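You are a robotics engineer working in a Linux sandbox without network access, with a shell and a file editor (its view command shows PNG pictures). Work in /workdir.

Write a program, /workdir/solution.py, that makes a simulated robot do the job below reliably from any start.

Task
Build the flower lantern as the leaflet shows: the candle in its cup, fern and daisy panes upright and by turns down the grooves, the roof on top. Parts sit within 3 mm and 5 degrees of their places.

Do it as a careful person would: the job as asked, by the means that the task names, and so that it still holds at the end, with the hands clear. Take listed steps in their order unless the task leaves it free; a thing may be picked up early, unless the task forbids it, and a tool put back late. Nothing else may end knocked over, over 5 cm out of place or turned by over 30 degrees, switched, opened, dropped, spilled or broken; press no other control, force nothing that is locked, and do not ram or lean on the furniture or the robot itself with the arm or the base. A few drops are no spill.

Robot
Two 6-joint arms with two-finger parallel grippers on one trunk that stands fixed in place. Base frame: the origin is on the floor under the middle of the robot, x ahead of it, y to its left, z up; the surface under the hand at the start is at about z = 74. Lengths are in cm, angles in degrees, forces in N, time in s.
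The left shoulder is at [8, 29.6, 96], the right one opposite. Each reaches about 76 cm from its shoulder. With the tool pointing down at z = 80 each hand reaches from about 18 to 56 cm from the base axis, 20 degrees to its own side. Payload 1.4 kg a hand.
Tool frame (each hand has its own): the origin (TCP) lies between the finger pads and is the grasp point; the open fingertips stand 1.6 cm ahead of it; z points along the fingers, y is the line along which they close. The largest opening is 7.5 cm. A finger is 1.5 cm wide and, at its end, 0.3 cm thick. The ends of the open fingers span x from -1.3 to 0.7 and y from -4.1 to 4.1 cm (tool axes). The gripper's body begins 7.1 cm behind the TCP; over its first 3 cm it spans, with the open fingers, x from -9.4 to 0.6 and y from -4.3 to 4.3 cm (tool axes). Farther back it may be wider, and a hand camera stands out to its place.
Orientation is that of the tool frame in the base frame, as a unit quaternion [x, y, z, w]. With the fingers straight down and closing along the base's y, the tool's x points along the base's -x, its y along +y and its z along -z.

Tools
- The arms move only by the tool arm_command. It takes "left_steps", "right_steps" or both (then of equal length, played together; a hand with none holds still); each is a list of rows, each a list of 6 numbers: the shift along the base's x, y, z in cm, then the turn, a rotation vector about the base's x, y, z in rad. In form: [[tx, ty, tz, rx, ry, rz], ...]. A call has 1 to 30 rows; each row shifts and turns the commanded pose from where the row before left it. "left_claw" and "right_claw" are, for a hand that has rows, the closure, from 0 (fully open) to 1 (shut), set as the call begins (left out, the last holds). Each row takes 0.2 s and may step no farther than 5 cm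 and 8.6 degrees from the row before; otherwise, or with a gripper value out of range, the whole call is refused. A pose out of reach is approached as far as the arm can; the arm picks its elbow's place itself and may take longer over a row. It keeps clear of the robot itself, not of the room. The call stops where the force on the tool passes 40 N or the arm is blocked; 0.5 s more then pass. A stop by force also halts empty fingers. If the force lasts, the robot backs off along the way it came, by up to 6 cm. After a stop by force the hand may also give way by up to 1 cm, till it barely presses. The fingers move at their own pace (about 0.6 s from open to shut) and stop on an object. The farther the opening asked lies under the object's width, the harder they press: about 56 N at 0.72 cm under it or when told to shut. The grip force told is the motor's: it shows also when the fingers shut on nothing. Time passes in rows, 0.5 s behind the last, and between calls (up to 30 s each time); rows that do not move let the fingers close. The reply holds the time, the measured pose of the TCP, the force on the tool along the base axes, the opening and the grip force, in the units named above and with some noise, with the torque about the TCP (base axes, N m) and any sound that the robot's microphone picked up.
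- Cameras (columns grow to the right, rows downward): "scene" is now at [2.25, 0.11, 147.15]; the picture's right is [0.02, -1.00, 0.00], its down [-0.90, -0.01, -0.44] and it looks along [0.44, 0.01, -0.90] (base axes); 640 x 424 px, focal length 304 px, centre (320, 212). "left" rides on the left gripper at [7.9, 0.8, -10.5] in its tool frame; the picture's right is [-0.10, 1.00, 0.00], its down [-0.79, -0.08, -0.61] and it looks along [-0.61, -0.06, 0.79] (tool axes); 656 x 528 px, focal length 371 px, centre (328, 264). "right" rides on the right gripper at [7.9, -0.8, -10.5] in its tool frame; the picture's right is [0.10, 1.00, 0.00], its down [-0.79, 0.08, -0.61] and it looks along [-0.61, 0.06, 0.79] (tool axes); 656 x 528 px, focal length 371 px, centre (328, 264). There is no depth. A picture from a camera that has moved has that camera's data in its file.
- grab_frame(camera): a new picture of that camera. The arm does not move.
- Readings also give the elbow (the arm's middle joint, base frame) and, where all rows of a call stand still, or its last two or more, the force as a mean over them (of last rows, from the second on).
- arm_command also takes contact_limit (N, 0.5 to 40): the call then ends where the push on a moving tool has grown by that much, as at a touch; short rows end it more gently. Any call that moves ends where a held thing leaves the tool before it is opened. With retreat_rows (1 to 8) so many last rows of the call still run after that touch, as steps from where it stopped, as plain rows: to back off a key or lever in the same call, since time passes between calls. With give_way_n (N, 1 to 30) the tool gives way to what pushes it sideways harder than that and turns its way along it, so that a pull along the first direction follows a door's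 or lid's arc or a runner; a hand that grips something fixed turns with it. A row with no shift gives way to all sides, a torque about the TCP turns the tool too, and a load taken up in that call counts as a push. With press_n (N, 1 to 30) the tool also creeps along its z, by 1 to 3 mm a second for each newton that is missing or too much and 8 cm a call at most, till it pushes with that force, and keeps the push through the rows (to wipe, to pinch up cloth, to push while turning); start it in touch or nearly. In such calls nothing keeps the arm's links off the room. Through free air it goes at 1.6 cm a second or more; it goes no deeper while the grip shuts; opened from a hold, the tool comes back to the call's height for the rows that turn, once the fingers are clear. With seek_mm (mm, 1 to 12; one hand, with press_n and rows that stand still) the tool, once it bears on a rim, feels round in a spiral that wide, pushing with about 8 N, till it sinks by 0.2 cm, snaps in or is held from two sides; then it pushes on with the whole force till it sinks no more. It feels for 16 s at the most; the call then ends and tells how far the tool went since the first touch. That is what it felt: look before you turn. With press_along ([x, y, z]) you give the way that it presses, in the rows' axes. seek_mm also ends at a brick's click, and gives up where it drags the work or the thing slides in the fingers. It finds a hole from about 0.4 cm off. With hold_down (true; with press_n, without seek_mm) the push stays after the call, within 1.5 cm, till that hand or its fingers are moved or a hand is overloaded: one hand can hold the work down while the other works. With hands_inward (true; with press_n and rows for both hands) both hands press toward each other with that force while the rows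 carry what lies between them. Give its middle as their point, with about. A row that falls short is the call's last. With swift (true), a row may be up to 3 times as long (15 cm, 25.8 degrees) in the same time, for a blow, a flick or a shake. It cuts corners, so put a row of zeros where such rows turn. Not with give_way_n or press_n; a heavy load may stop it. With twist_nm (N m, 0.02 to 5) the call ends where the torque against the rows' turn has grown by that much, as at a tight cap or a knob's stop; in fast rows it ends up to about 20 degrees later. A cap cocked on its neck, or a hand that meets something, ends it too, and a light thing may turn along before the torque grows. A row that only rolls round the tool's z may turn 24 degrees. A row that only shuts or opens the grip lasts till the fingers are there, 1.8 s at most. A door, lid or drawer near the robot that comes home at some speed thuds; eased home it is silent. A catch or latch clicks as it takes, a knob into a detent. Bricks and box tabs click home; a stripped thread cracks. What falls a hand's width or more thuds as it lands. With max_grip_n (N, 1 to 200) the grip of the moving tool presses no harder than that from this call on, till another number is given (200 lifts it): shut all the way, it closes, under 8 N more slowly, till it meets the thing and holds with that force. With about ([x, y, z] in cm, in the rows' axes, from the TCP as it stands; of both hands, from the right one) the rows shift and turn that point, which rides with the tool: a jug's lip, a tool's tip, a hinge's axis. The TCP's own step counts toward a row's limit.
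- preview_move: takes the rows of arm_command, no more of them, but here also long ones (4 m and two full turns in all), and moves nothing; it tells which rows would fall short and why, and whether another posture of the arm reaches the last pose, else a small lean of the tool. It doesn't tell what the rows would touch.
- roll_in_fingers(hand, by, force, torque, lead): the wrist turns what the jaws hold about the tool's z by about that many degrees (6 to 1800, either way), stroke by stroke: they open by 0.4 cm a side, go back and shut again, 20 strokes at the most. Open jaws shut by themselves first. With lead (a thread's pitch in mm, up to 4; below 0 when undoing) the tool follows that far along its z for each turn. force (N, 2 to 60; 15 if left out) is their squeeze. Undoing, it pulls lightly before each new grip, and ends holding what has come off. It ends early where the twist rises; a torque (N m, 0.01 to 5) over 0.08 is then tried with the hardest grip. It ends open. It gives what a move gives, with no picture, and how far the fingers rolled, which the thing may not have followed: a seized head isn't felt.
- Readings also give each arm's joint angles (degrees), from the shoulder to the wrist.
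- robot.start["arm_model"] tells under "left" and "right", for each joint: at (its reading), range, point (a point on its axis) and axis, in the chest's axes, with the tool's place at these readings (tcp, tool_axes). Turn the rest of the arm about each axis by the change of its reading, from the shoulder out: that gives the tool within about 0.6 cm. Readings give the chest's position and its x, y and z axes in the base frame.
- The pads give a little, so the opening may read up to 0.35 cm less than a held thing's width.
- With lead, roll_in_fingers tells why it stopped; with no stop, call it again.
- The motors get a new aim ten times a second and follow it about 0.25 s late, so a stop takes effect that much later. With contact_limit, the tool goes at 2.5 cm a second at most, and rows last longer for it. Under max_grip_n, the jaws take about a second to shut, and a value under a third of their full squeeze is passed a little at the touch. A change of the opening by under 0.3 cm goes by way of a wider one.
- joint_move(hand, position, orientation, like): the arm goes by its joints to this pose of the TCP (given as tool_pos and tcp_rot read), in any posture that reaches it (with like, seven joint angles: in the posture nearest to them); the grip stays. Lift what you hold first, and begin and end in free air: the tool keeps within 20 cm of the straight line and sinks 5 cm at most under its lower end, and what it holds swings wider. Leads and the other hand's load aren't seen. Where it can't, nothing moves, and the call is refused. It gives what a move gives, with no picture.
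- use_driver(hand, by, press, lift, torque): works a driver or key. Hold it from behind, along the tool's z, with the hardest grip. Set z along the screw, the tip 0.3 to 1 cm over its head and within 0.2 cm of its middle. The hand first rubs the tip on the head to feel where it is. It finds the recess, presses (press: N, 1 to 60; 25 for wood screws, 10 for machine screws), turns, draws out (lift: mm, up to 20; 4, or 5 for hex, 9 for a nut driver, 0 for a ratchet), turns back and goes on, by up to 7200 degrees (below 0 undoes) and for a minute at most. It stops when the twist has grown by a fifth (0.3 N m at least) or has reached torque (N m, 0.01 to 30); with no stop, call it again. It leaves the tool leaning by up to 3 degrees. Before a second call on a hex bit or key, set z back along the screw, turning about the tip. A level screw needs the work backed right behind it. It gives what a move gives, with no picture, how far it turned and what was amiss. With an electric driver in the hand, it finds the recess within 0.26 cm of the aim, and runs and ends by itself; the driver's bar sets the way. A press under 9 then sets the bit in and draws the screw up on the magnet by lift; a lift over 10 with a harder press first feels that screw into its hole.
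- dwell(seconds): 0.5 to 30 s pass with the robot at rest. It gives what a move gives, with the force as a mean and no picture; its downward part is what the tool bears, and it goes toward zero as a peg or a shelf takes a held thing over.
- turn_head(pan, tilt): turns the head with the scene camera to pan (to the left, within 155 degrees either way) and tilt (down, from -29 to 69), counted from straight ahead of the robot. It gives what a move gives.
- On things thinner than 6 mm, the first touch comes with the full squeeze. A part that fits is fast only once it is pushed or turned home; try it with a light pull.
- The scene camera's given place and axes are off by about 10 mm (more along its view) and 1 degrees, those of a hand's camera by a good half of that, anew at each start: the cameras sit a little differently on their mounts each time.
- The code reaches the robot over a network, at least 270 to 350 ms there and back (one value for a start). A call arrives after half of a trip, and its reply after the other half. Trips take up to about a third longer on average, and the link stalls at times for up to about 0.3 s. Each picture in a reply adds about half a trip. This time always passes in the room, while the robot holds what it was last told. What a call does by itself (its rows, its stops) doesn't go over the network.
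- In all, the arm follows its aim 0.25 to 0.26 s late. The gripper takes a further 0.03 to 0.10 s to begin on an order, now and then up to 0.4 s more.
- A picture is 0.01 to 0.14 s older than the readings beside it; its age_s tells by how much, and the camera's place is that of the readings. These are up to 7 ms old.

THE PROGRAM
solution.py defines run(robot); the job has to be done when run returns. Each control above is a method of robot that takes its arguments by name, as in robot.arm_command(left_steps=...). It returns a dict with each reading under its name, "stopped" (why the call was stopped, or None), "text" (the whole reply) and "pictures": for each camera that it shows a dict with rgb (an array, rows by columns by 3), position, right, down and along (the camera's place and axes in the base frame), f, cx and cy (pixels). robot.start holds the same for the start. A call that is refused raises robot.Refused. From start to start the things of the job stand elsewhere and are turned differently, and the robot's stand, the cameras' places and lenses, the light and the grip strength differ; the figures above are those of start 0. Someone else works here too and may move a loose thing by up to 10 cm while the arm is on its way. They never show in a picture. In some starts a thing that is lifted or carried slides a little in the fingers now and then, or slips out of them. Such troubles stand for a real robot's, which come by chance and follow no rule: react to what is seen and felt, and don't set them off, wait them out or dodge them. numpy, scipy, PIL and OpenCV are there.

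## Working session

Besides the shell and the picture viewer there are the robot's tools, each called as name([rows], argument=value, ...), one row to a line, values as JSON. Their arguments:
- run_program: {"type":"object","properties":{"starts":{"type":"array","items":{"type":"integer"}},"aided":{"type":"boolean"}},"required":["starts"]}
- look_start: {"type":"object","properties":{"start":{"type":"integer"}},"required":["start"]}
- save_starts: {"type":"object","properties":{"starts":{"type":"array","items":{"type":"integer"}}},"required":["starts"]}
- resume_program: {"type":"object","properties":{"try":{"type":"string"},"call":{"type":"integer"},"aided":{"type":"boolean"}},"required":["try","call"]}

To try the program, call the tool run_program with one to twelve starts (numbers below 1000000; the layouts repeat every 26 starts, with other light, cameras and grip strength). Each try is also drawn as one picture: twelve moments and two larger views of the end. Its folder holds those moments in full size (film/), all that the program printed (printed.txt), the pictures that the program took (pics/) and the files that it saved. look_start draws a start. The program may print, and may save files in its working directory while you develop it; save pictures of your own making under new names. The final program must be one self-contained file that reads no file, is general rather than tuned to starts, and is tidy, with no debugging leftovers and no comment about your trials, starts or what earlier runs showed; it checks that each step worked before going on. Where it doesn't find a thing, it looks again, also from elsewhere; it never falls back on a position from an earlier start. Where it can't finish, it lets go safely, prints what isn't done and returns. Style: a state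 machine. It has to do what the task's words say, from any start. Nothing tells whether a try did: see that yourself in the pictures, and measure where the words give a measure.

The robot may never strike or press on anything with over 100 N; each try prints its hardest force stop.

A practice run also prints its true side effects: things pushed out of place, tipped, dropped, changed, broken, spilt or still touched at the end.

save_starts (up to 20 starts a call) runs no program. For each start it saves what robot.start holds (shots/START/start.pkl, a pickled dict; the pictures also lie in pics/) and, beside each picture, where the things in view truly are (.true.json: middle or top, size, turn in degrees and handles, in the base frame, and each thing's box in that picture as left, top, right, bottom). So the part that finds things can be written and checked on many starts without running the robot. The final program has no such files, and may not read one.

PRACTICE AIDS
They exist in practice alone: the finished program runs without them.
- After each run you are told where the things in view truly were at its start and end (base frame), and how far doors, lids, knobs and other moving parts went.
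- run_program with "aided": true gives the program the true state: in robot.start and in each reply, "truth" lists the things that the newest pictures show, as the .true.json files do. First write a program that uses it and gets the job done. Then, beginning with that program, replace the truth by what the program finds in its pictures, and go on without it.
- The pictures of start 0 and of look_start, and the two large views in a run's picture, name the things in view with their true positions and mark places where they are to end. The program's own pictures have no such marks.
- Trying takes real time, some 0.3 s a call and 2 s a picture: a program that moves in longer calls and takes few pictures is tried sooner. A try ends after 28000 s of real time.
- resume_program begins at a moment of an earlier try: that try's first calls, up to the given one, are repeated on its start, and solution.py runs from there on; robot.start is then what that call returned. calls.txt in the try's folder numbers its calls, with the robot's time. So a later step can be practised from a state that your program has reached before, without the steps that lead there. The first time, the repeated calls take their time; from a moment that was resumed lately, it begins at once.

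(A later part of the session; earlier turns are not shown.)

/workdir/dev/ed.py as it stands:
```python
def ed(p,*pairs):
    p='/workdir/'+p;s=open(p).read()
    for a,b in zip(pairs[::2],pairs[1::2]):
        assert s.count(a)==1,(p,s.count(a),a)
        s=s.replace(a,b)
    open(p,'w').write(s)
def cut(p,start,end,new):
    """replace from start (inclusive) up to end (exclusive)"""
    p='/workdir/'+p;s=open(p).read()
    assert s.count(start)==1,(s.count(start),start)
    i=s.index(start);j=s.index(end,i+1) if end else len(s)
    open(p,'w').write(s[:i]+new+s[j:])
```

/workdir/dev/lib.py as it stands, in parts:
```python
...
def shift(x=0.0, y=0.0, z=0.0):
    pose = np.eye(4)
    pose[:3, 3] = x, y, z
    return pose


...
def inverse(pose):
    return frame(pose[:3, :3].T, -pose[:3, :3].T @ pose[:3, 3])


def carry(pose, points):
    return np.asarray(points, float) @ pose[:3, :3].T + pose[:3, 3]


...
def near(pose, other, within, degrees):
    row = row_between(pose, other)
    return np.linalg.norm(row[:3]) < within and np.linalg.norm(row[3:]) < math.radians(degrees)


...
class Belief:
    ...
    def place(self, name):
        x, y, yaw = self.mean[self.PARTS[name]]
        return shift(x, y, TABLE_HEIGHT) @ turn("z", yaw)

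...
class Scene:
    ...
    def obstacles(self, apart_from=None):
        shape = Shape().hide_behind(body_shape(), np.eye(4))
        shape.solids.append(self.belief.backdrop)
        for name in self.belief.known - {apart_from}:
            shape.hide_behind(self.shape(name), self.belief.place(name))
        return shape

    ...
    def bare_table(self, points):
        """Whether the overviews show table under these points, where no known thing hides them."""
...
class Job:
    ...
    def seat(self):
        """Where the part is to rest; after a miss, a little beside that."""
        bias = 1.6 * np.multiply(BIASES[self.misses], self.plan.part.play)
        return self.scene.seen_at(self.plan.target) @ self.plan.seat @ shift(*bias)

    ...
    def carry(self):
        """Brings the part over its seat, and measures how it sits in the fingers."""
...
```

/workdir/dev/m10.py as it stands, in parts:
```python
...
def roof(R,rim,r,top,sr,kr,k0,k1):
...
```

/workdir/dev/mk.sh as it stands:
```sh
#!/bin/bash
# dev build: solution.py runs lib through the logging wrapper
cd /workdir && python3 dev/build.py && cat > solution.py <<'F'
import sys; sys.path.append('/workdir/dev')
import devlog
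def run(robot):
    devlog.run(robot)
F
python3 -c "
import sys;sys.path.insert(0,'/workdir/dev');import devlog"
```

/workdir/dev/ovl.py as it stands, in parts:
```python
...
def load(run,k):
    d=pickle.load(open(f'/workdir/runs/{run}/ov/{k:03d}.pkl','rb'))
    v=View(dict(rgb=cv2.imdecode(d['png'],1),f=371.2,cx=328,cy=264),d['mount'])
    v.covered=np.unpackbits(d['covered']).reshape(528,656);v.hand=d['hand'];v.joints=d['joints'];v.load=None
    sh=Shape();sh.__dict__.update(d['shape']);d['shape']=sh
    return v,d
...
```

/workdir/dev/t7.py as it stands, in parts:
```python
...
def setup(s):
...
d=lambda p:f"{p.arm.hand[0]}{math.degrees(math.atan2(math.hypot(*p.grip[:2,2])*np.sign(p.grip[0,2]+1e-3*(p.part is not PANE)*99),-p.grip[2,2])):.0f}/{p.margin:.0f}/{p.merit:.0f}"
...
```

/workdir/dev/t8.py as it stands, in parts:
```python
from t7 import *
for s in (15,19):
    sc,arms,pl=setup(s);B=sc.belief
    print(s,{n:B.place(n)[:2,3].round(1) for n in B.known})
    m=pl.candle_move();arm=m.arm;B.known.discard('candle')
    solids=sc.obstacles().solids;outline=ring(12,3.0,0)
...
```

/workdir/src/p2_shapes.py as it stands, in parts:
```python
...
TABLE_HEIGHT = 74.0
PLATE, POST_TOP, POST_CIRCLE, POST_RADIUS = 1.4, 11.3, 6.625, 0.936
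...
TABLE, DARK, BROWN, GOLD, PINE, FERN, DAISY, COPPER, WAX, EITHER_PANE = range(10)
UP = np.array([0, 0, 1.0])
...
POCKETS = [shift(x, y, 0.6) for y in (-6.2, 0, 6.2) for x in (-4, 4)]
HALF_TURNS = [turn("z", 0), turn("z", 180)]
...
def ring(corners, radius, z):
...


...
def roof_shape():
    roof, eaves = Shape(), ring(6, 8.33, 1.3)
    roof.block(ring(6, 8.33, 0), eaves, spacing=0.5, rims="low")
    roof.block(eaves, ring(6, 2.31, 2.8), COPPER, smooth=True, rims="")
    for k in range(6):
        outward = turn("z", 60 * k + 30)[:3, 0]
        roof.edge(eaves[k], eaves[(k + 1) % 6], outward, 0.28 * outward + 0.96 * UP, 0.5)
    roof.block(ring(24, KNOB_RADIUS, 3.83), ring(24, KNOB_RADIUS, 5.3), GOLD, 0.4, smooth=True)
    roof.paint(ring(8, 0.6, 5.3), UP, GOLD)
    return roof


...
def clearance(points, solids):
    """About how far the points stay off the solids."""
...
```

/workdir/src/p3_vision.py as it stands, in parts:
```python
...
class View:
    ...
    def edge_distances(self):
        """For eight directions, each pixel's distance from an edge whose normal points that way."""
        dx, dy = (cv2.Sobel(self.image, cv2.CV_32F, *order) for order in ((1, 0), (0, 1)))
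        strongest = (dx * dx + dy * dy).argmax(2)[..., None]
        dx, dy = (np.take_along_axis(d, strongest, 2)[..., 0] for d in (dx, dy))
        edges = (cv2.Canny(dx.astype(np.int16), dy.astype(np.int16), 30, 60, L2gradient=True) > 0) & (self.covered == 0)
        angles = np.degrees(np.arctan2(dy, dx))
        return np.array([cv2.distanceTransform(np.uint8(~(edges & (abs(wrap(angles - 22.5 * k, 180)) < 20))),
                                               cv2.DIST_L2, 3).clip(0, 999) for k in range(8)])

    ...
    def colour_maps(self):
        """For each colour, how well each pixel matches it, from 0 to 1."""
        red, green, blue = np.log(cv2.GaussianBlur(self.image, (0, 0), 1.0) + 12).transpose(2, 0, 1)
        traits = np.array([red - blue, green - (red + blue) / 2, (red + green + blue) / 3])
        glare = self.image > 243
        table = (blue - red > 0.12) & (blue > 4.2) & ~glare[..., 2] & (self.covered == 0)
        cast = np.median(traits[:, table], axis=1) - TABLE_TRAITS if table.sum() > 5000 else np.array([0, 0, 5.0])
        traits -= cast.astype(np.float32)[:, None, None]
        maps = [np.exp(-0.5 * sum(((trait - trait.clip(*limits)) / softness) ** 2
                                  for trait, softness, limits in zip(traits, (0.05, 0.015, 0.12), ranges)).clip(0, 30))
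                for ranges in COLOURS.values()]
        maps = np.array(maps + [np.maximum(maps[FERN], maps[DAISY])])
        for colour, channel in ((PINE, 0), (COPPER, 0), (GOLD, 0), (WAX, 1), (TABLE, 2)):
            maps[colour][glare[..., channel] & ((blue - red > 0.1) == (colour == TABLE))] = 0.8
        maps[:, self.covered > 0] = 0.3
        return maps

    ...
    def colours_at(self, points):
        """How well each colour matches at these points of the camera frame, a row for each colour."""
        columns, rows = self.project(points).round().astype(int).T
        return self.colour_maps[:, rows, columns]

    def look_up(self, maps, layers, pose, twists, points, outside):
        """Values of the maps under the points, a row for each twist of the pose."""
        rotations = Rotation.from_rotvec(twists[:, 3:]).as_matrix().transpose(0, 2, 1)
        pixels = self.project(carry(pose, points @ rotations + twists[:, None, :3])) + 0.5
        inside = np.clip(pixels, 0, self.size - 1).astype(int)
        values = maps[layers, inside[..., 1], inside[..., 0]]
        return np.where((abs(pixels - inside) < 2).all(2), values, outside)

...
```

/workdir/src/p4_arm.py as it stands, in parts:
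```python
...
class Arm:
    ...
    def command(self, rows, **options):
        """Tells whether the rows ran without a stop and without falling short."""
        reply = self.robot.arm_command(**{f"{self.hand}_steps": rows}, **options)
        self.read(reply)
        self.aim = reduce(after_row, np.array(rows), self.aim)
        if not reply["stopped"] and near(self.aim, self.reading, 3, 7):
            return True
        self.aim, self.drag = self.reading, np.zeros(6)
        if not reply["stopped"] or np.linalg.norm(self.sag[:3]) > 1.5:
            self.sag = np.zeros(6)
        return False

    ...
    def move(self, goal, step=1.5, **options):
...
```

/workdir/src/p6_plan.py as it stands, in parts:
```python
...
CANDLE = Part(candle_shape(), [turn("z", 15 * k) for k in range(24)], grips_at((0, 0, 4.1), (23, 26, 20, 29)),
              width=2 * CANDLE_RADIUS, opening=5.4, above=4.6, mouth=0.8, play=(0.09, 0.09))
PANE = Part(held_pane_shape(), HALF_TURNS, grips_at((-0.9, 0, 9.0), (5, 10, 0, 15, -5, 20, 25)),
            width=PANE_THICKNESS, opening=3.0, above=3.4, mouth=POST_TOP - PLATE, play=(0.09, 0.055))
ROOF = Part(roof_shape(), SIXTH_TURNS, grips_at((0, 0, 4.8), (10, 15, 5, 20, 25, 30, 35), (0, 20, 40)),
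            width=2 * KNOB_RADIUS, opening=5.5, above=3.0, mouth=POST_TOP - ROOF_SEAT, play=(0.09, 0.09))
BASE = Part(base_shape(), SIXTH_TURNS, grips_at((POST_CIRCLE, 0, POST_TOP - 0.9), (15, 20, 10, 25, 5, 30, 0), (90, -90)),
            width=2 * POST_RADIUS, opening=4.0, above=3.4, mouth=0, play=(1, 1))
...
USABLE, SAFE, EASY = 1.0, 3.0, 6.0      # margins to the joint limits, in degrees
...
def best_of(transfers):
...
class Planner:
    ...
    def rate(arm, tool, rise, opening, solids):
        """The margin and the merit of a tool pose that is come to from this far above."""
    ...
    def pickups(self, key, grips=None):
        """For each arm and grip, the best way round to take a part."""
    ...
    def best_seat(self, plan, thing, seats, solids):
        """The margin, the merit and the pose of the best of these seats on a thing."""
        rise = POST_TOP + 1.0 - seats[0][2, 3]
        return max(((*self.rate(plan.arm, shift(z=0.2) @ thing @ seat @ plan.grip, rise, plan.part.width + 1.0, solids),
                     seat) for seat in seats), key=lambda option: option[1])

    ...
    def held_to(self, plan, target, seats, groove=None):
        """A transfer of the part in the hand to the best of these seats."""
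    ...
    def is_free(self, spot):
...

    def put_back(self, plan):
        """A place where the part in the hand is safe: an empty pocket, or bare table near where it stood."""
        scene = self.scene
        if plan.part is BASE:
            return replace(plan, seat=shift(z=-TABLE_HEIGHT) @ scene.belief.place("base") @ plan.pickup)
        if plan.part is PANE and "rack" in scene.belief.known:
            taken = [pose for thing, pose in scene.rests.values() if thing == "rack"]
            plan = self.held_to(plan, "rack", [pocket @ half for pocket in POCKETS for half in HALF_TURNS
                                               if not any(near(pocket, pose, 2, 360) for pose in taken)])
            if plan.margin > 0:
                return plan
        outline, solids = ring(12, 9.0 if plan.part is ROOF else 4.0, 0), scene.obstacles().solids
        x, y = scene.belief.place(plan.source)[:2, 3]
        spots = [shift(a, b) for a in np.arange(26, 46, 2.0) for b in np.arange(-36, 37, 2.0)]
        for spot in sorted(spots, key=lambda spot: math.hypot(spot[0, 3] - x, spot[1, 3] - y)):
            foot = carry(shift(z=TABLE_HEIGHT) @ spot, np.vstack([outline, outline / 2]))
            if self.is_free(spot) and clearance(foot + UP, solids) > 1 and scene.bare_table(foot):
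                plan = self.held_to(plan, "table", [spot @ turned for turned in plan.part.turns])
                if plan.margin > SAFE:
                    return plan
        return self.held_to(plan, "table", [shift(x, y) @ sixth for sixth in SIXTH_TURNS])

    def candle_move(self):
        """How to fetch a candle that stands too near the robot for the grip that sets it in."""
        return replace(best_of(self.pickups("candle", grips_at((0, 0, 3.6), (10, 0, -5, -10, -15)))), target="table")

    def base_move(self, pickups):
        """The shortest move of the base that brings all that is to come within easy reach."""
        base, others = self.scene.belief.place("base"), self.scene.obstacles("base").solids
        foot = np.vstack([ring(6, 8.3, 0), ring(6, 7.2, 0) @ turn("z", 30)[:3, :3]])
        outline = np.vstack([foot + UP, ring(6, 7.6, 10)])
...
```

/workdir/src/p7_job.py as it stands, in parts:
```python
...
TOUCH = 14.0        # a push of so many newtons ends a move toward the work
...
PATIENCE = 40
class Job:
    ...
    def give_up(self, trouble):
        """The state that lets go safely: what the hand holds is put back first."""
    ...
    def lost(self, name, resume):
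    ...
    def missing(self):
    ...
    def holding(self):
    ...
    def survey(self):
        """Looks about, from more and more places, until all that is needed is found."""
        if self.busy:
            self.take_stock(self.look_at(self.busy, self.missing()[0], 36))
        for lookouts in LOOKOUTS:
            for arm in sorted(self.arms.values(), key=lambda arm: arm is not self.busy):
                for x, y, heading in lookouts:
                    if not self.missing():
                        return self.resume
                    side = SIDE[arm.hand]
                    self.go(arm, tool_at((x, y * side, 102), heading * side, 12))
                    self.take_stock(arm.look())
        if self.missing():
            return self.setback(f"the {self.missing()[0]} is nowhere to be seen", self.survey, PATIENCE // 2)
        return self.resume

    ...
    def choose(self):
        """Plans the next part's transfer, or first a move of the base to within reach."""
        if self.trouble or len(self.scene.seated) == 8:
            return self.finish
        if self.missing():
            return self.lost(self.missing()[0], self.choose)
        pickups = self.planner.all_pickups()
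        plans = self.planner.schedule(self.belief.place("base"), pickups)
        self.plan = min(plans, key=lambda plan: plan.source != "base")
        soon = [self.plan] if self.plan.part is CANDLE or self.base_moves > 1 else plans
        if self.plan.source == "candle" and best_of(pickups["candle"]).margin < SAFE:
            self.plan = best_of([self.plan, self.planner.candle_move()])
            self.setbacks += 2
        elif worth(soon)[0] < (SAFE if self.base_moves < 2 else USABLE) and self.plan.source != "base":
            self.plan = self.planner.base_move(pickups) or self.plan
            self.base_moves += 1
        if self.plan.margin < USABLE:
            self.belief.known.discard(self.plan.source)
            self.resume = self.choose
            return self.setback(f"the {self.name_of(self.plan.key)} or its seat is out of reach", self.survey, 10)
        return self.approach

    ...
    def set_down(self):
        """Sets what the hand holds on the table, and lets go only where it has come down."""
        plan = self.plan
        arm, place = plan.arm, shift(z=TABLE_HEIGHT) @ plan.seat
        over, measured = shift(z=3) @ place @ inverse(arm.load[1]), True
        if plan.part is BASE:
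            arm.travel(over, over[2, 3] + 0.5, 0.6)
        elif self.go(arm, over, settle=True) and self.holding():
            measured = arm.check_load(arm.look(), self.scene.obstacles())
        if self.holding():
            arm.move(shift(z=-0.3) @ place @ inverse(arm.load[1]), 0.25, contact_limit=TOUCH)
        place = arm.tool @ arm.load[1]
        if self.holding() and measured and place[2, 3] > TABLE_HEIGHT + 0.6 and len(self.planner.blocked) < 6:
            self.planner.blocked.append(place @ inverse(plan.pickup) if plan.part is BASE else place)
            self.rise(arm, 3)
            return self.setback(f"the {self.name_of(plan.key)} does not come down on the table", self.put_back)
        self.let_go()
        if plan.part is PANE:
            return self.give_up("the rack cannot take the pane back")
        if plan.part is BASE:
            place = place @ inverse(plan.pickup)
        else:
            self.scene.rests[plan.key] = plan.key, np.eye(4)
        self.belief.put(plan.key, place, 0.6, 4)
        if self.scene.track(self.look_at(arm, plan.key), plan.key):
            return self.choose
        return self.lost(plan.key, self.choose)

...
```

```bash
cd /workdir/dev; export OMP_NUM_THREADS=1 OPENBLAS_NUM_THREADS=1; cat > e1.py <<'E'
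from ed import *
ed('src/p2_shapes.py','''COPPER, smooth=True, rims="")
''','''COPPER, smooth=True, rims="")
    roof.solids[1] = np.vstack([roof.solids[1], roof.solids[0][:6]])     # nothing of the slope lies beyond the eaves
''')
ed('src/p3_vision.py','''cv2.DIST_L2, 3).clip(0, 999) for k in range(8)])''','''cv2.DIST_L2, 3).clip(0, 999) for k in range(8)], np.float16)''',
'''        maps = np.array(maps + [np.maximum(maps[FERN], maps[DAISY])])''','''        maps = np.array(maps + [np.maximum(maps[FERN], maps[DAISY])], np.float16)''',
'''        return self.colour_maps[:, rows, columns]''','''        return self.colour_maps[:, rows, columns].astype(float)''',
'''        values = maps[layers, inside[..., 1], inside[..., 0]]''','''        values = maps[layers, inside[..., 1], inside[..., 0]].astype(float)''')
ed('src/p6_plan.py','''        rise = POST_TOP + 1.0 - seats[0][2, 3]
''','''        rise = 3.0 if plan.target == "table" else POST_TOP + 1.0 - seats[0][2, 3]
''')
cut('src/p6_plan.py','    def put_back(self, plan):','    def candle_move(self):','''    def put_back(self, plan):
        """A place where the part in the hand is safe: an empty pocket, bare table, or else where it stood."""
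        scene, moved = self.scene, None
        stood = shift(z=-TABLE_HEIGHT) @ scene.belief.place(plan.source) @ plan.pickup
        if plan.part is PANE and "rack" in scene.belief.known:
            taken = [pose for thing, pose in scene.rests.values() if thing == "rack"]
            moved = self.held_to(plan, "rack", [pocket @ half for pocket in POCKETS for half in HALF_TURNS
                                                if not any(near(pocket, pose, 2, 360) for pose in taken)])
        if moved and moved.margin > 0:
            return moved
        if plan.part is not BASE and len(self.blocked) < 3:
            return self.table_spot(plan, stood) or replace(plan, target="table", seat=stood)
        return replace(plan, target="table", seat=stood)

    def table_spot(self, plan, stood):
        """A transfer to the nearest bare place on the table from which the part can be taken again."""
        part, solids = plan.part, self.scene.obstacles().solids
        outline = ring(12, 9.0 if part is ROOF else 3.0, TABLE_HEIGHT)
        spots = [shift(x, y) for x in np.arange(22, 46, 1.5) for y in np.arange(-42, 42.1, 1.5)]
        for spot in sorted(spots, key=lambda spot: math.dist(spot[:2, 3], stood[:2, 3])):
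            foot = carry(spot, np.vstack([outline, outline * [0.5, 0.5, 1]]))
            if self.is_free(spot) and clearance(foot + UP, solids) > 0.8 and self.scene.bare_table(foot):
                moved = self.held_to(plan, "table", [spot @ turned for turned in part.turns])
                tools = (shift(z=TABLE_HEIGHT) @ spot @ turned @ part.grips[0] for turned in part.turns)
                if moved.margin > SAFE and any(self.rate(arm, tool, part.above + 3, part.opening, solids)[0] > SAFE + 2
                                               for tool in tools for arm in self.arms.values()):
                    return moved
        return None

''')
E
python3 e1.py; cd ..; bash dev/mk.sh; cd dev; python3 t8.py | head -60; cat > t9.py <<'E'
from t7 import *
for s in range(26):
    sc,arms,pl=setup(s);B=sc.belief
    n=best_of(pl.pickups('candle'))
    m=pl.candle_move() if n.margin<6 else n;m.arm.load=CANDLE.shape,inverse(m.grip);B.known.discard('candle');del sc.rests['candle']
    t0=time.time();q=pl.put_back(m);print(s,d(n),d(m),d(q),B.place('candle')[:2,3],q.seat[:2,3],round(time.time()-t0,1),end=' | ')
    m=best_of(pl.pickups('roof'));m.arm.load=ROOF.shape,inverse(m.grip);B.known.discard('roof');del sc.rests['roof']
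    t0=time.time();q=pl.put_back(m);print(d(m),d(q),B.place('roof')[:2,3],q.seat[:2,3],round(time.time()-t0,1))
E
python3 t9.py
```

```text
15 {'base': array([35.3, -7.2]), 'candle': array([ 20.5, -28.4]), 'rack': array([28.8, 15.6]), 'roof': array([ 34.9, -34.3])}
    44443333322222111110000000001111122222
18  dddddd.....ddddddddd...dd......####...
20  ddddddddddddddddddd..ddddd.#########..
22  OOOOOOOOOOOOOOOOOOOOOOpOO###########pp
24  OOOOO###OOOOOOOOOppppdppp###########pp
26  OOO######OOOOOOO#######pp############p
28  OO#########OOOOO########p############p
30  O###########OOO##########p###########p
32  O###########OOO##########p###########p
34  O###########OO########################
36  O###########OO############p##########p
38  O###########OO###########pp########.pp
40  O##########OOOO##########ppp###..ppppp
42  ######################################
44  ######################################
46  ######################################
48  ######################################
19 {'base': array([ 28.4, -12.2]), 'candle': array([ 20.5, -25.6]), 'rack': array([30.4,  7.1]), 'roof': array([ 34.6, -30.4])}
    44443333322222111110000000001111122222
18  dddddd.....d....###...................
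20  ddddddddddddd.#######..#######........
22  OOOOOOOOOOOO#####################ppppp
24  OOOOOOO###OO#####################ppppp
26  OOOOO############################ppppp
28  OOOO#############################ppppp
30  OOO##############################Opppp
32  OOO##############################Opppp
34  OOO#############################pppppp
36  OOO#############################pppppp
38  OOO##########OO#####p###########pppppp
40  OOOO#########OOOOOpppp##########pppppp
42  ######################################
44  ######################################
46  ######################################
48  ######################################
0 r23/6/9 r23/6/9 r23/6/9 [26.2 -2.6] [26.5 -3. ] 0.1 | r10/6/8 r10/6/9 [ 37.4 -25.1] [ 37.  -25.5] 0.0
1 l23/6/9 l23/6/9 l23/6/9 [ 27.9 -14.5] [ 28. -15.] 0.1 | r10/6/8 r10/6/9 [ 40.7 -21.6] [ 38.5 -21. ] 0.0
2 l23/6/9 l23/6/9 l23/6/9 [29.5 -8.1] [29.5 -7.5] 0.1 | r10/6/8 r10/6/9 [ 40.5 -21.5] [ 40. -21.] 0.0
3 r23/6/9 r23/6/9 r23/6/9 [23.1 11.4] [23.5 12. ] 0.1 | r10/6/9 r10/6/9 [ 40.2 -15.1] [ 38.5 -15. ] 0.0
4 l23/6/9 l23/6/9 l23/6/9 [24.1 -4.3] [23.5 -4.5] 0.1 | r10/6/8 r10/6/9 [ 33.8 -17.7] [ 34. -18.] 0.0
5 r23/6/9 r23/6/9 r23/6/9 [ 32.8 -25.7] [ 32.5 -25.5] 0.1 | r10/6/8 r10/6/9 [ 33.9 -37.4] [ 34.  -37.5] 0.0
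6 l23/6/9 l23/6/9 l23/6/9 [ 30.6 -15.4] [ 31. -15.] 0.1 | r10/6/8 r10/6/9 [ 43.4 -17. ] [ 43.  -16.5] 0.0
7 l23/6/9 l23/6/9 l23/6/9 [ 31.8 -17.5] [ 32.5 -18. ] 0.0 | r10/6/8 r10/6/9 [ 43.8 -24.8] [ 44.5 -25.5] 0.0
8 l23/6/9 l23/6/9 l23/6/9 [30.5 -1.4] [31.  -1.5] 0.1 | r10/6/8 r10/6/9 [ 45.8 -17.5] [ 44.5 -18. ] 0.0
9 l23/6/9 l23/6/9 l23/6/9 [ 25.5 -19.9] [ 25.  -19.5] 0.1 | r10/6/8 r10/6/9 [ 40.5 -27.5] [ 38.5 -27. ] 0.0
10 r23/6/9 r23/6/9 r23/6/9 [35.  -4.1] [35.5 -4.5] 0.1 | r10/6/8 r10/6/9 [ 47.9 -14.1] [ 44.5 -13.5] 0.0
11 l26/6/7 l26/6/7 l26/6/8 [22.5  7. ] [22.   7.5] 0.1 | l10/6/8 l10/6/9 [ 26.1 -13.4] [ 26.5 -13.5] 0.0
12 l23/6/9 l23/6/9 l23/6/9 [ 24.9 -12. ] [ 25. -12.] 0.1 | r10/6/8 r10/6/9 [ 36.4 -25.7] [ 37.  -25.5] 0.0
13 r23/6/9 r23/6/9 r23/6/9 [34.4 -0.9] [34.  -1.5] 0.1 | r10/6/8 r10/6/9 [ 45.7 -25.2] [ 44.5 -25.5] 0.0
14 r23/6/9 r23/6/9 r23/6/9 [ 24.1 -24.2] [ 23.5 -24. ] 0.1 | r10/6/8 r10/6/9 [ 35.5 -27.5] [ 34. -27.] 0.0
15 r29/0/2 r-15/6/7 r-15/6/9 [ 20.5 -28.4] [ 22.  -28.5] 0.1 | r10/6/8 r10/6/9 [ 34.9 -34.3] [ 34.  -34.5] 0.0
16 l23/6/9 l23/6/9 l23/6/9 [ 24.5 -13.7] [ 25.  -13.5] 0.1 | r10/6/8 r10/6/9 [ 40.5 -17.5] [ 38.5 -18. ] 0.0
17 l23/6/9 l23/6/9 l23/6/9 [ 28.8 -13.4] [ 28.  -13.5] 0.1 | r10/6/8 r10/6/9 [ 40.5 -17.5] [ 38.5 -18. ] 0.0
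18 r23/6/9 r23/6/9 r23/6/9 [ 27.9 -26.7] [ 28. -27.] 0.1 | r10/6/8 r10/6/9 [ 39.7 -26.3] [ 38.5 -27. ] 0.0
19 r29/1/3 r-15/6/7 r-15/6/9 [ 20.5 -25.6] [ 22.  -25.5] 0.1 | r10/6/8 r10/6/10 [ 34.6 -30.4] [ 34. -30.] 0.0
20 r23/6/9 r23/6/9 r23/6/9 [ 36.4 -18.8] [ 37.  -19.5] 0.0 | r10/6/8 r10/6/9 [ 48.3 -21.8] [ 44.5 -22.5] 0.0
21 l23/6/9 l23/6/9 l23/6/9 [25.5 -8.6] [25. -9.] 0.1 | r10/6/8 r10/6/9 [ 39.1 -13.7] [ 38.5 -13.5] 0.0
22 r23/6/9 r23/6/9 r23/6/9 [ 33.7 -23.6] [ 34. -24.] 0.1 | r10/6/8 r10/6/9 [ 45.5 -22.5] [ 44.5 -22.5] 0.0
23 r23/6/9 r23/6/9 r23/6/9 [ 49.4 -21. ] [ 44.5 -21. ] 0.0 | r35/6/7 r35/6/9 [ 63.3 -14.9] [ 44.5 -24. ] 0.0
24 l23/6/9 l23/6/9 l23/6/9 [25.3  0.7] [25.  0.] 0.1 | r10/6/9 r10/6/9 [ 39.1 -12.5] [ 38.5 -12. ] 0.0
25 l23/6/9 l23/6/9 l23/6/9 [28.2 -9.3] [28. -9.] 0.1 | r10/6/8 r10/6/9 [ 38.1 -28.2] [ 38.5 -28.5] 0.0
```

```bash
cd /workdir/dev; export OMP_NUM_THREADS=1 OPENBLAS_NUM_THREADS=1; cat > e1.py <<'E'
from ed import *
ed('src/p6_plan.py','np.arange(22, 46, 1.5)','np.arange(24, 56, 1.5)')
ed('src/p4_arm.py','''        reply = self.robot.arm_command(**{f"{self.hand}_steps": rows}, **options)
''','''        try:
            reply = self.robot.arm_command(**{f"{self.hand}_steps": rows}, **options)
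        except self.robot.Refused:
            return False
''')
ed('src/p7_job.py','''        arm, place = plan.arm, shift(z=TABLE_HEIGHT) @ plan.seat
        over, measured = shift(z=3) @ place @ inverse(arm.load[1]), True
''','''        arm, goal = plan.arm, shift(z=TABLE_HEIGHT) @ plan.seat
        over, measured = shift(z=3) @ goal @ inverse(arm.load[1]), True
''','''            arm.move(shift(z=-0.3) @ place @ inverse(arm.load[1]), 0.25, contact_limit=TOUCH)
        place = arm.tool @ arm.load[1]
        if self.holding() and measured and place[2, 3] > TABLE_HEIGHT + 0.6 and len(self.planner.blocked) < 6:
''','''            arm.move(shift(z=-0.3) @ goal @ inverse(arm.load[1]), 0.25, contact_limit=TOUCH)
        place = arm.tool @ arm.load[1]
        if self.holding() and measured and place[2, 3] > goal[2, 3] + 0.6 and len(self.planner.blocked) < 4:
''','''        if self.missing():
            return self.lost(self.missing()[0], self.choose)
''','''        if self.setbacks > PATIENCE:
            return self.give_up("the parts cannot be brought within reach")
        if self.missing():
            return self.lost(self.missing()[0], self.choose)
''','''            self.base_moves += 1
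''','''            self.base_moves += 1
            self.setbacks += 2
''')
E
python3 e1.py; cd ..; bash dev/mk.sh; cd dev; python3 t9.py | grep -E "^(15|19|23)"; cat >> devlog.py <<'E'
    import resource;print('maxrss',resource.getrusage(resource.RUSAGE_SELF).ru_maxrss//1024)
E
```

```text
15 r29/0/2 r-15/6/7 r-15/6/9 [ 20.5 -28.4] [ 24.  -28.5] 0.1 | r10/6/8 r10/6/9 [ 34.9 -34.3] [ 34.5 -34.5] 0.0
19 r29/1/3 r-15/6/7 r-15/6/9 [ 20.5 -25.6] [ 24. -24.] 0.1 | r10/6/8 r10/6/10 [ 34.6 -30.4] [ 34.5 -30. ] 0.0
23 r23/6/9 r23/6/9 r23/6/9 [ 49.4 -21. ] [ 49.5 -21. ] 0.1 | r35/6/7 r35/6/9 [ 63.3 -14.9] [ 55.5 -19.5] 0.0
```

run_program(starts=[45,71,67,29,32,36], aided=true)

```text
start 45: the program ran to its end; ended at 670 s after 286 calls; force stops 0; side effects: none; picture: runs/026_start45/film.png
truly, at the start (base frame, cm): lantern base middle [28.4, -12.2, 79.6], turned 175.0 degrees; battery candle middle [20.5, -25.6, 77.2], turned -57.0 degrees; fern pane middle [24.6, 11.7, 79.6], turned -96.0 degrees; daisy pane middle [24.0, 3.8, 79.6], turned -96.0 degrees; fern pane middle [30.1, 3.1, 79.6], turned -96.0 degrees; daisy pane middle [31.0, 11.0, 79.6], turned -96.0 degrees; fern pane middle [36.9, 10.4, 79.6], turned -96.0 degrees; daisy pane middle [36.0, 2.4, 79.6], turned -96.0 degrees; lantern roof middle [34.6, -30.4, 76.7], turned -88.0 degrees; pane stand middle [30.4, 7.1, 75.2], turned -96.0 degrees; leaflet middle [54.7, -12.4, 87.3], turned -90.0 degrees; letter k block middle [26.0, 31.0, 75.2], turned -85.0 degrees; letter a block middle [33.0, 31.0, 75.2], turned -87.0 degrees; locking wedge middle [26.0, 37.5, 75.0], turned -90.0 degrees; letter s block middle [33.5, 37.5, 75.2], turned -95.0 degrees; daisy block middle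 [40.6, 35.5, 75.2], turned -88.0 degrees
truly, at the end (base frame, cm): lantern base middle [28.4, -12.2, 79.6], turned 175.0 degrees; battery candle middle [28.3, -12.3, 78.6], turned -59.0 degrees; daisy pane middle [23.2, -14.8, 80.4], turned -65.0 degrees; fern pane middle [27.8, -17.9, 80.4], turned 175.0 degrees; fern pane middle [33.6, -9.8, 80.4], turned -65.0 degrees; daisy pane middle [28.9, -6.6, 80.4], turned 175.0 degrees; lantern roof middle [28.5, -12.3, 87.3], turned -5.0 degrees; letter s block middle [33.5, 37.5, 75.2], turned -95.0 degrees; letter k block middle [26.0, 31.0, 75.2], turned -85.0 degrees; type chase middle [35.0, 52.0, 74.7], turned -90.0 degrees; letter a block middle [33.0, 31.0, 75.2], turned -87.0 degrees; daisy block middle [40.6, 35.5, 75.2], turned -88.0 degrees; leaflet middle [54.7, 52.0, 87.3], turned -90.0 degrees
The lantern is built.
maxrss 324

start 71: the program ran to its end; ended at 597 s after 254 calls; force stops 0; side effects: none; picture: runs/026_start71/film.png
truly, at the start (base frame, cm): lantern base middle [28.4, -12.2, 79.6], turned 175.0 degrees; fern pane middle [24.6, 11.7, 79.6], turned -96.0 degrees; daisy pane middle [24.0, 3.8, 79.6], turned -96.0 degrees; fern pane middle [30.1, 3.1, 79.6], turned -96.0 degrees; daisy pane middle [31.0, 11.0, 79.6], turned -96.0 degrees; fern pane middle [36.9, 10.4, 79.6], turned -96.0 degrees; daisy pane middle [36.0, 2.4, 79.6], turned -96.0 degrees; lantern roof middle [34.6, -30.4, 76.7], turned -88.0 degrees; pane stand middle [30.4, 7.1, 75.2], turned -96.0 degrees; leaflet middle [54.7, -12.4, 87.3], turned -90.0 degrees; letter k block middle [26.0, 31.0, 75.2], turned -85.0 degrees; letter a block middle [33.0, 31.0, 75.2], turned -87.0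 degrees; locking wedge middle [26.0, 37.5, 75.0], turned -90.0 degrees; letter s block middle [33.5, 37.5, 75.2], turned -95.0 degrees; daisy block middle [40.6, 35.5, 75.2], turned -88.0 degrees
truly, at the end (base frame, cm): lantern base middle [28.4, -12.2, 79.6], turned 175.0 degrees; battery candle middle [28.3, -12.3, 78.6], turned 120.0 degrees; fern pane middle [27.8, -18.0, 80.4], turned 175.0 degrees; fern pane middle [33.7, -9.9, 80.4], turned -65.0 degrees; daisy pane middle [28.8, -6.5, 80.4], turned 175.0 degrees; lantern roof middle [28.4, -12.3, 87.3], turned -5.0 degrees; locking wedge middle [26.0, 37.5, 75.0], turned -90.0 degrees; letter s block middle [33.5, 37.5, 75.2], turned -95.0 degrees; letter k block middle [26.0, 31.0, 75.2], turned -85.0 degrees; type chase middle [35.0, 52.0, 74.7], turned -90.0 degrees; letter a block middle [33.0, 31.0, 75.2], turned -87.0 degrees; daisy block middle [40.6, 35.5, 75.2], turned -88.0 degrees; leaflet middle [54.7, 52.0, 87.3], turned -90.0 degrees; fern block middle [40.6, 69.5, 75.2], turned -88.0 degrees
The lantern is built.
maxrss 314

start 67: the program ran to its end; ended at 645 s after 274 calls; force stops 0; side effects: none; picture: runs/026_start67/film.png
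truly, at the start (base frame, cm): lantern base middle [35.3, -7.2, 79.6], turned -83.0 degrees; battery candle middle [20.5, -28.4, 77.2], turned 144.0 degrees; fern pane middle [21.6, 17.8, 79.6], turned -74.0 degrees; daisy pane middle [24.0, 10.1, 79.6], turned -74.0 degrees; fern pane middle [30.0, 11.8, 79.6], turned -74.0 degrees; daisy pane middle [27.9, 19.5, 79.6], turned -74.0 degrees; fern pane middle [33.6, 21.1, 79.6], turned -74.0 degrees; daisy pane middle [35.7, 13.4, 79.6], turned -74.0 degrees; lantern roof middle [34.9, -34.3, 76.7], turned 179.0 degrees; pane stand middle [28.8, 15.6, 75.2], turned -74.0 degrees; letter a block middle [33.0, 36.0, 75.2], turned -87.0 degrees; letter k block middle [26.0, 36.0, 75.2], turned -85.0 degrees; leaflet middle [54.7, -7.0, 87.3], turned -90.0 degrees; locking wedge middle [26.0, 42.5, 75.0], turned -90.0 degrees; letter s block middle [33.5, 42.5, 75.2], turned -95.0 degrees; daisy block middle [40.6, 40.5, 75.2], turned -88.0 degrees
truly, at the end (base frame, cm): lantern base middle [35.3, -7.2, 79.6], turned -83.0 degrees; battery candle middle [35.3, -7.1, 78.6], turned -178.0 degrees; fern pane middle [41.0, -6.5, 80.4], turned -84.0 degrees; daisy pane middle [38.7, -11.8, 80.4], turned -144.0 degrees; fern pane middle [33.0, -12.4, 80.4], turned 156.0 degrees; daisy pane middle [37.6, -1.9, 80.4], turned -24.0 degrees; fern pane middle [31.9, -2.6, 80.4], turned 36.0 degrees; daisy pane middle [29.6, -7.9, 80.4], turned -83.0 degrees; lantern roof middle [35.3, -7.1, 87.3], turned -143.0 degrees; locking wedge middle [26.0, 42.5, 75.0], turned -90.0 degrees; letter k block middle [26.0, 36.0, 75.2], turned -85.0 degrees; letter s block middle [33.5, 42.5, 75.2], turned -95.0 degrees; letter a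 block middle [33.0, 36.0, 75.2], turned -87.0 degrees; type chase middle [35.0, 57.0, 74.7], turned -90.0 degrees; leaflet middle [54.7, 57.0, 87.3], turned -90.0 degrees; pane stand middle [28.7, 15.6, 75.2], turned -75.0 degrees
The lantern is built.
maxrss 337

start 29: the program ran to its end; ended at 551 s after 234 calls; force stops 0; side effects: none; picture: runs/026_start29/film.png
truly, at the start (base frame, cm): lantern base middle [38.0, 8.6, 79.6], turned -90.0 degrees; battery candle middle [23.1, 11.4, 77.2], turned -86.0 degrees; fern pane middle [34.0, 37.1, 79.6], turned -110.0 degrees; daisy pane middle [31.5, 29.5, 79.6], turned -110.0 degrees; fern pane middle [37.3, 27.4, 79.6], turned -110.0 degrees; daisy pane middle [40.0, 34.9, 79.6], turned -110.0 degrees; fern pane middle [45.6, 32.8, 79.6], turned -110.0 degrees; daisy pane middle [42.8, 25.3, 79.6], turned -110.0 degrees; lantern roof middle [40.2, -15.1, 76.7], turned -97.0 degrees; pane stand middle [38.5, 31.2, 75.2], turned -110.0 degrees; letter k block middle [31.0, 51.0, 75.2], turned -85.0 degrees; letter a block middle [38.0, 51.0, 75.2], turned -87.0 degrees; locking wedge middle [31.0, 57.5, 75.0], turned -90.0 degrees; letter s block middle [38.5, 57.5, 75.2], turned -95.0 degrees; daisy block middle [45.6, 55.5, 75.2], turned -88.0 degrees; leaflet middle [59.7, 8.0, 87.3], turned -90.0 degrees
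truly, at the end (base frame, cm): lantern base middle [38.0, 8.6, 79.6], turned -90.0 degrees; battery candle middle [38.0, 8.7, 78.6], turned -115.0 degrees; fern pane middle [35.2, 3.6, 80.4], turned 151.0 degrees; daisy pane middle [41.0, 3.7, 80.4], turned -149.0 degrees; fern pane middle [35.1, 13.5, 80.4], turned -149.0 degrees; daisy pane middle [32.3, 8.6, 80.4], turned 91.0 degrees; fern pane middle [43.8, 8.6, 80.4], turned 91.0 degrees; daisy pane middle [40.8, 13.6, 80.4], turned 151.0 degrees; lantern roof middle [38.1, 8.6, 87.3], turned -89.0 degrees; letter k block middle [31.0, 51.0, 75.2], turned -85.0 degrees; locking wedge middle [31.0, 57.5, 75.0], turned -90.0 degrees; letter a block middle [38.0, 51.0, 75.2], turned -87.0 degrees; letter s block middle [38.5, 57.5, 75.2], turned -95.0 degrees; corrugated card middle [19.4, -67.5, 75.4], turned -90.0 degrees; pane stand middle [38.4, 31.2, 75.2], turned -110.0 degrees; white blotter middle [27.6, -67.5, 75.3], turned -90.0 degrees
The lantern is built.
maxrss 320

start 32: the program ran to its end; ended at 567 s after 241 calls; force stops 0; side effects: none; picture: runs/026_start32/film.png
truly, at the start (base frame, cm): lantern base middle [38.6, 7.8, 79.6], turned -112.0 degrees; battery candle middle [30.6, -15.4, 77.2], turned -125.0 degrees; fern pane middle [36.5, 34.6, 79.6], turned -83.0 degrees; daisy pane middle [37.8, 26.7, 79.6], turned -83.0 degrees; fern pane middle [44.0, 27.5, 79.6], turned -83.0 degrees; daisy pane middle [43.0, 35.4, 79.6], turned -83.0 degrees; fern pane middle [48.8, 36.2, 79.6], turned -83.0 degrees; daisy pane middle [49.9, 28.2, 79.6], turned -83.0 degrees; lantern roof middle [43.4, -17.0, 76.7], turned -89.0 degrees; pane stand middle [43.3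, 31.4, 75.2], turned -83.0 degrees; letter k block middle [36.0, 51.0, 75.2], turned -85.0 degrees; letter a block middle [43.0, 51.0, 75.2], turned -87.0 degrees; leaflet middle [64.1, 6.5, 87.3], turned -90.0 degrees; locking wedge middle [36.0, 57.5, 75.0], turned -90.0 degrees; letter s block middle [43.5, 57.5, 75.2], turned -95.0 degrees; daisy block middle [50.6, 55.5, 75.2], turned -88.0 degrees
truly, at the end (base frame, cm): lantern base middle [38.6, 7.8, 79.6], turned -112.0 degrees; battery candle middle [38.7, 7.9, 78.6], turned -84.0 degrees; fern pane middle [43.1, 11.4, 80.4], turned 128.0 degrees; daisy pane middle [37.8, 13.6, 80.4], turned 8.0 degrees; fern pane middle [39.4, 2.2, 80.4], turned 8.0 degrees; daisy pane middle [34.1, 4.3, 80.4], turned 128.0 degrees; fern pane middle [33.3, 10.0, 80.4], turned 68.0 degrees; daisy pane middle [43.9, 5.7, 80.4], turned -112.0 degrees; lantern roof middle [38.7, 7.9, 87.3], turned -52.0 degrees; letter k block middle [36.0, 51.0, 75.2], turned -85.0 degrees; locking wedge middle [36.0, 57.5, 75.0], turned -90.0 degrees; corrugated card middle [24.4, -67.5, 75.4], turned -90.0 degrees; letter a block middle [43.0, 51.0, 75.2], turned -87.0 degrees; letter s block middle [43.5, 57.5, 75.2], turned -95.0 degrees; white blotter middle [32.6, -67.5, 75.3], turned -90.0 degrees; pane stand middle [43.3, 31.4, 75.2], turned -83.0 degrees
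The lantern is built.
maxrss 331

start 36: the program ran to its end; ended at 576 s after 252 calls; force stops 0; side effects: none; picture: runs/026_start36/film.png
truly, at the start (base frame, cm): lantern base middle [47.3, 6.4, 79.6], turned -91.0 degrees; battery candle middle [35.0, -4.1, 77.2], turned 14.0 degrees; fern pane middle [34.5, 34.6, 79.6], turned -93.0 degrees; daisy pane middle [34.4, 26.6, 79.6], turned -93.0 degrees; fern pane middle [40.6, 26.3, 79.6], turned -93.0 degrees; daisy pane middle [41.0, 34.3, 79.6], turned -93.0 degrees; fern pane middle [46.9, 34.0, 79.6], turned -93.0 degrees; daisy pane middle [46.5, 26.0, 79.6], turned -93.0 degrees; lantern roof middle [47.9, -14.1, 76.7], turned -87.0 degrees; pane stand middle [40.7, 30.3, 75.2], turned -93.0 degrees; letter k block middle [41.0, 51.0, 75.2], turned -85.0 degrees; letter a block middle [48.0, 51.0, 75.2], turned -87.0 degrees; locking wedge middle [41.0, 57.5, 75.0], turned -90.0 degrees; leaflet middle [69.4, 8.5, 87.3], turned -90.0 degrees
truly, at the end (base frame, cm): lantern base middle [40.7, 6.8, 79.6], turned -90.0 degrees; battery candle middle [40.8, 6.7, 78.6], turned 15.0 degrees; fern pane middle [43.5, 11.8, 80.4], turned 151.0 degrees; daisy pane middle [37.9, 11.8, 80.4], turned 31.0 degrees; fern pane middle [35.0, 6.8, 80.4], turned -89.0 degrees; daisy pane middle [37.9, 1.8, 80.4], turned 150.0 degrees; fern pane middle [43.7, 1.9, 80.4], turned -149.0 degrees; daisy pane middle [46.5, 6.8, 80.4], turned -90.0 degrees; lantern roof middle [40.7, 6.8, 87.3], turned -89.0 degrees; letter k block middle [41.0, 51.0, 75.2], turned -85.0 degrees; locking wedge middle [41.0, 57.5, 75.0], turned -90.0 degrees; corrugated card middle [29.4, -67.5, 75.4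], turned -90.0 degrees; pane stand middle [40.5, 30.3, 75.2], turned -93.0 degrees; white blotter middle [37.6, -67.5, 75.3], turned -90.0 degrees; letter a block middle [48.0, 51.0, 75.2], turned -87.0 degrees; letter s block middle [48.5, 57.5, 75.2], turned -95.0 degrees
The lantern is built.
maxrss 320
```

```bash
cd /workdir/dev; export OMP_NUM_THREADS=1 OPENBLAS_NUM_THREADS=1; cat sumry.py; python3 sumry.py 026_ | cut -c1-200; python3 sumry.py 025_ | cut -c1-200
```

```text
import sys,re,glob
for pat in sys.argv[1:]:
  for r in sorted(glob.glob(f'/workdir/runs/{pat}*')):
    try: L=open(r+'/log.txt').read().split('\n')
    except OSError: continue
    out='';state='';held=None;ev=[];last={}
    for i,l in enumerate(L):
        if l.startswith('PLAN'): w=l.split();out+=f' {w[1][0]}{w[2][0]}{w[8]}:';held={'candle':'candle','roof':'roof','base':'base'}.get(w[4],'pane')
        elif re.match(r'[A-Z_]+ call',l):
            state=l.split()[0];t=l.split()[3];real=l.split()[4];out+=dict(WITHDRAW='w',LOWER='L',SURVEY='S',PUT_BACK='P',REVIEW='R',DROPPED='D',SET_DOWN='T').get(state,'')
        elif 'off enter' in l: out+='.'
        elif l[:1].isupper(): ev.append(f'{i}:{l[:70]}')
        elif 'check_load' in l:
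            w=l.split()
            if float(w[-4])<-2 or float(w[3][1:])<.66: ev.append(f'{i}:slide {held} {w[3]} x{w[-6]} z{w[-4]} r{w[-2]}')
        elif 'STOP' in l: ev.append(f'{i}:{state} stop '+l.split('): ')[-1][:30])
        elif 'TRUE' in l:
            inhand=state in('LIFT','CARRY','LINE_UP','ENTER','LOWER','WITHDRAW','SET_DOWN') and held in l
            if not inhand and not(held=='base' and state=='SET_DOWN') and 'pane [' not in l: ev.append(f'{i}:{state} {l.strip()[5:]}')
    print(r.split('/')[-1],t,real,out);[print('     ',e) for e in ev[:14] if 'is built' not in e]
026_start29 t544 real686 S cr23:...L rl5:...L rl5:...L rl5:...L rl5:...L rl5:...L rl5:...L rr20:...L
      227:slide pane s0.65 x-1.0 z0.5 r0.6
026_start32 t560 real713 S cl23:...L rl5:...L rl5:...L rl5:...L rl5:...L rl5:...L rl5:...L rr20:...L
      154:slide pane s0.76 x0.4 z-6.4 r0.0
      268:slide pane s0.75 x-0.7 z-6.2 r0.6
026_start36 t569 real707 S cl23:...L bl15:T rl5:...L rl5:...L rl20:...L rl5:...L rl5:...L rl15:...L rr20:...L
      240:GRASP pane stand [40.5, 30.3, 75.2] y-93.0 t0
026_start45 t664 real850 S cr15:PT cr23:...w...L rl15:...L rr5:...L rr10:...L rr5:...L rr10:...L rr5:...w...w...L rr10:...L
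026_start67 t639 real805 S cr15:PT cr23:...L rr15:...L rr10:...L rl5:...L rr10:...L rl10:...L rl10:...L rr10:...L
      107:slide pane s0.78 x-1.1 z-2.4 r0.1
      266:slide pane s0.63 x1.4 z-0.6 r-0.5
026_start71 t591 real739 S cr15:PT cr23:...L rl15:...L rr5:...L rr10:...L rr5:...L rr10:...L rr5:...L rr10:...L
      6:SURVEY battery candle [20.5, -25.6, 77.2] y-57.0 t0
      59:GRASP battery candle [24.1, -36.0, 77.2] y-55.0 t0
      104:slide pane s0.70 x-2.5 z-7.1 r1.5
      145:slide pane s0.74 x-1.9 z-6.9 r1.4
025_start26 t775 real1771 S cl23:...L rl15:...L rl25:...L rl5:...L rl10:...L rl5:...L rr25:...L rr10:...L
      36:GRASP battery candle [26.4, -2.6, 77.2] y-22.0 t0
      77:slide pane s0.77 x-1.7 z-5.1 r0.2
      277:slide pane s0.65 x-3.1 z0.1 r1.1
025_start27 t813 real1831 S cl23:...L rl15:...L rl20:...L rl5:...L rl10:...L rl10:...L rr20:...L rr10:...L
      280:slide pane s0.83 x3.1 z-5.1 r-2.3
025_start29 t129 real505 S cr23:...w
025_start30 t920 real1958 S cr23:...L rl10:...L rl5:...L rl5:...L rl5:...L rl5:...L rl5:...L rr10:...w...w...w...w...L
      274:GRASP pane stand [31.3, 28.5, 75.2] y-123.0 t0
025_start32 t113 real196 S cl23:...L
025_start35 t826 real1834 S cl23:...L bl15:T rl5:...L rl20:...L rl10:...L rr20:...L rl5:...L rl10:...L rr10:...L
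      2:SURVEY pane stand [40.0, 17.6, 75.2] y-84.0 t0
      184:GRASP pane stand [39.8, 17.5, 75.2] y-84.0 t0
025_start36 t130 real517 S cl23:...L
025_start37 t69 real467 S
025_start38 t836 real1857 S cr23:...L rl15:...L rr25:...L rl10:...L rl15:...L rl10:...L rr20:...L rr10:...L
025_start45 t869 real1771 S cr15:PTS cr15:PTPTPTPTPTPTPTS cr23:S cr23:SS cr23:S
      56:The candle is not where it was.
      103:The candle does not come down on the table.
      111:The candle does not come down on the table.
      118:The candle does not come down on the table.
      126:The candle does not come down on the table.
      133:The candle does not come down on the table.
      138:The candle does not come down on the table.
      148:The candle is not where it was.
      187:The candle is not where it was.
      226:The candle is not where it was.
      286:The candle is nowhere to be seen.
      325:The candle is not where it was.
      385:The candle is nowhere to be seen.
      387:Not done, as the candle is nowhere to be seen. Not in place: candle, d
025_start49 t1102 real2222 S cr23:S cr23:...L bl15:T rr25:...L rl20:...w...L rl10:...L rr5:...L rl10:...w...w...w...L rl20:...L rr30:...L
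      27:APPROACH battery candle [52.5, -26.6, 77.2] y139.0 t0
      30:The candle is not where it was.
      303:slide pane s0.73 x-4.7 z-12.0 r2.8
      326:slide pane s0.89 x5.9 z-10.3 r-3.5
025_start57 t859 real1880 S cr23:...L rl20:...L rr10:...L rl10:...L rl20:...L rl10:...L rr5:...L rr10:...L
      2:SURVEY pane stand [37.8, 10.8, 75.2] y-92.0 t0
      215:slide pane s0.75 x0.2 z-5.1 r-0.2
```

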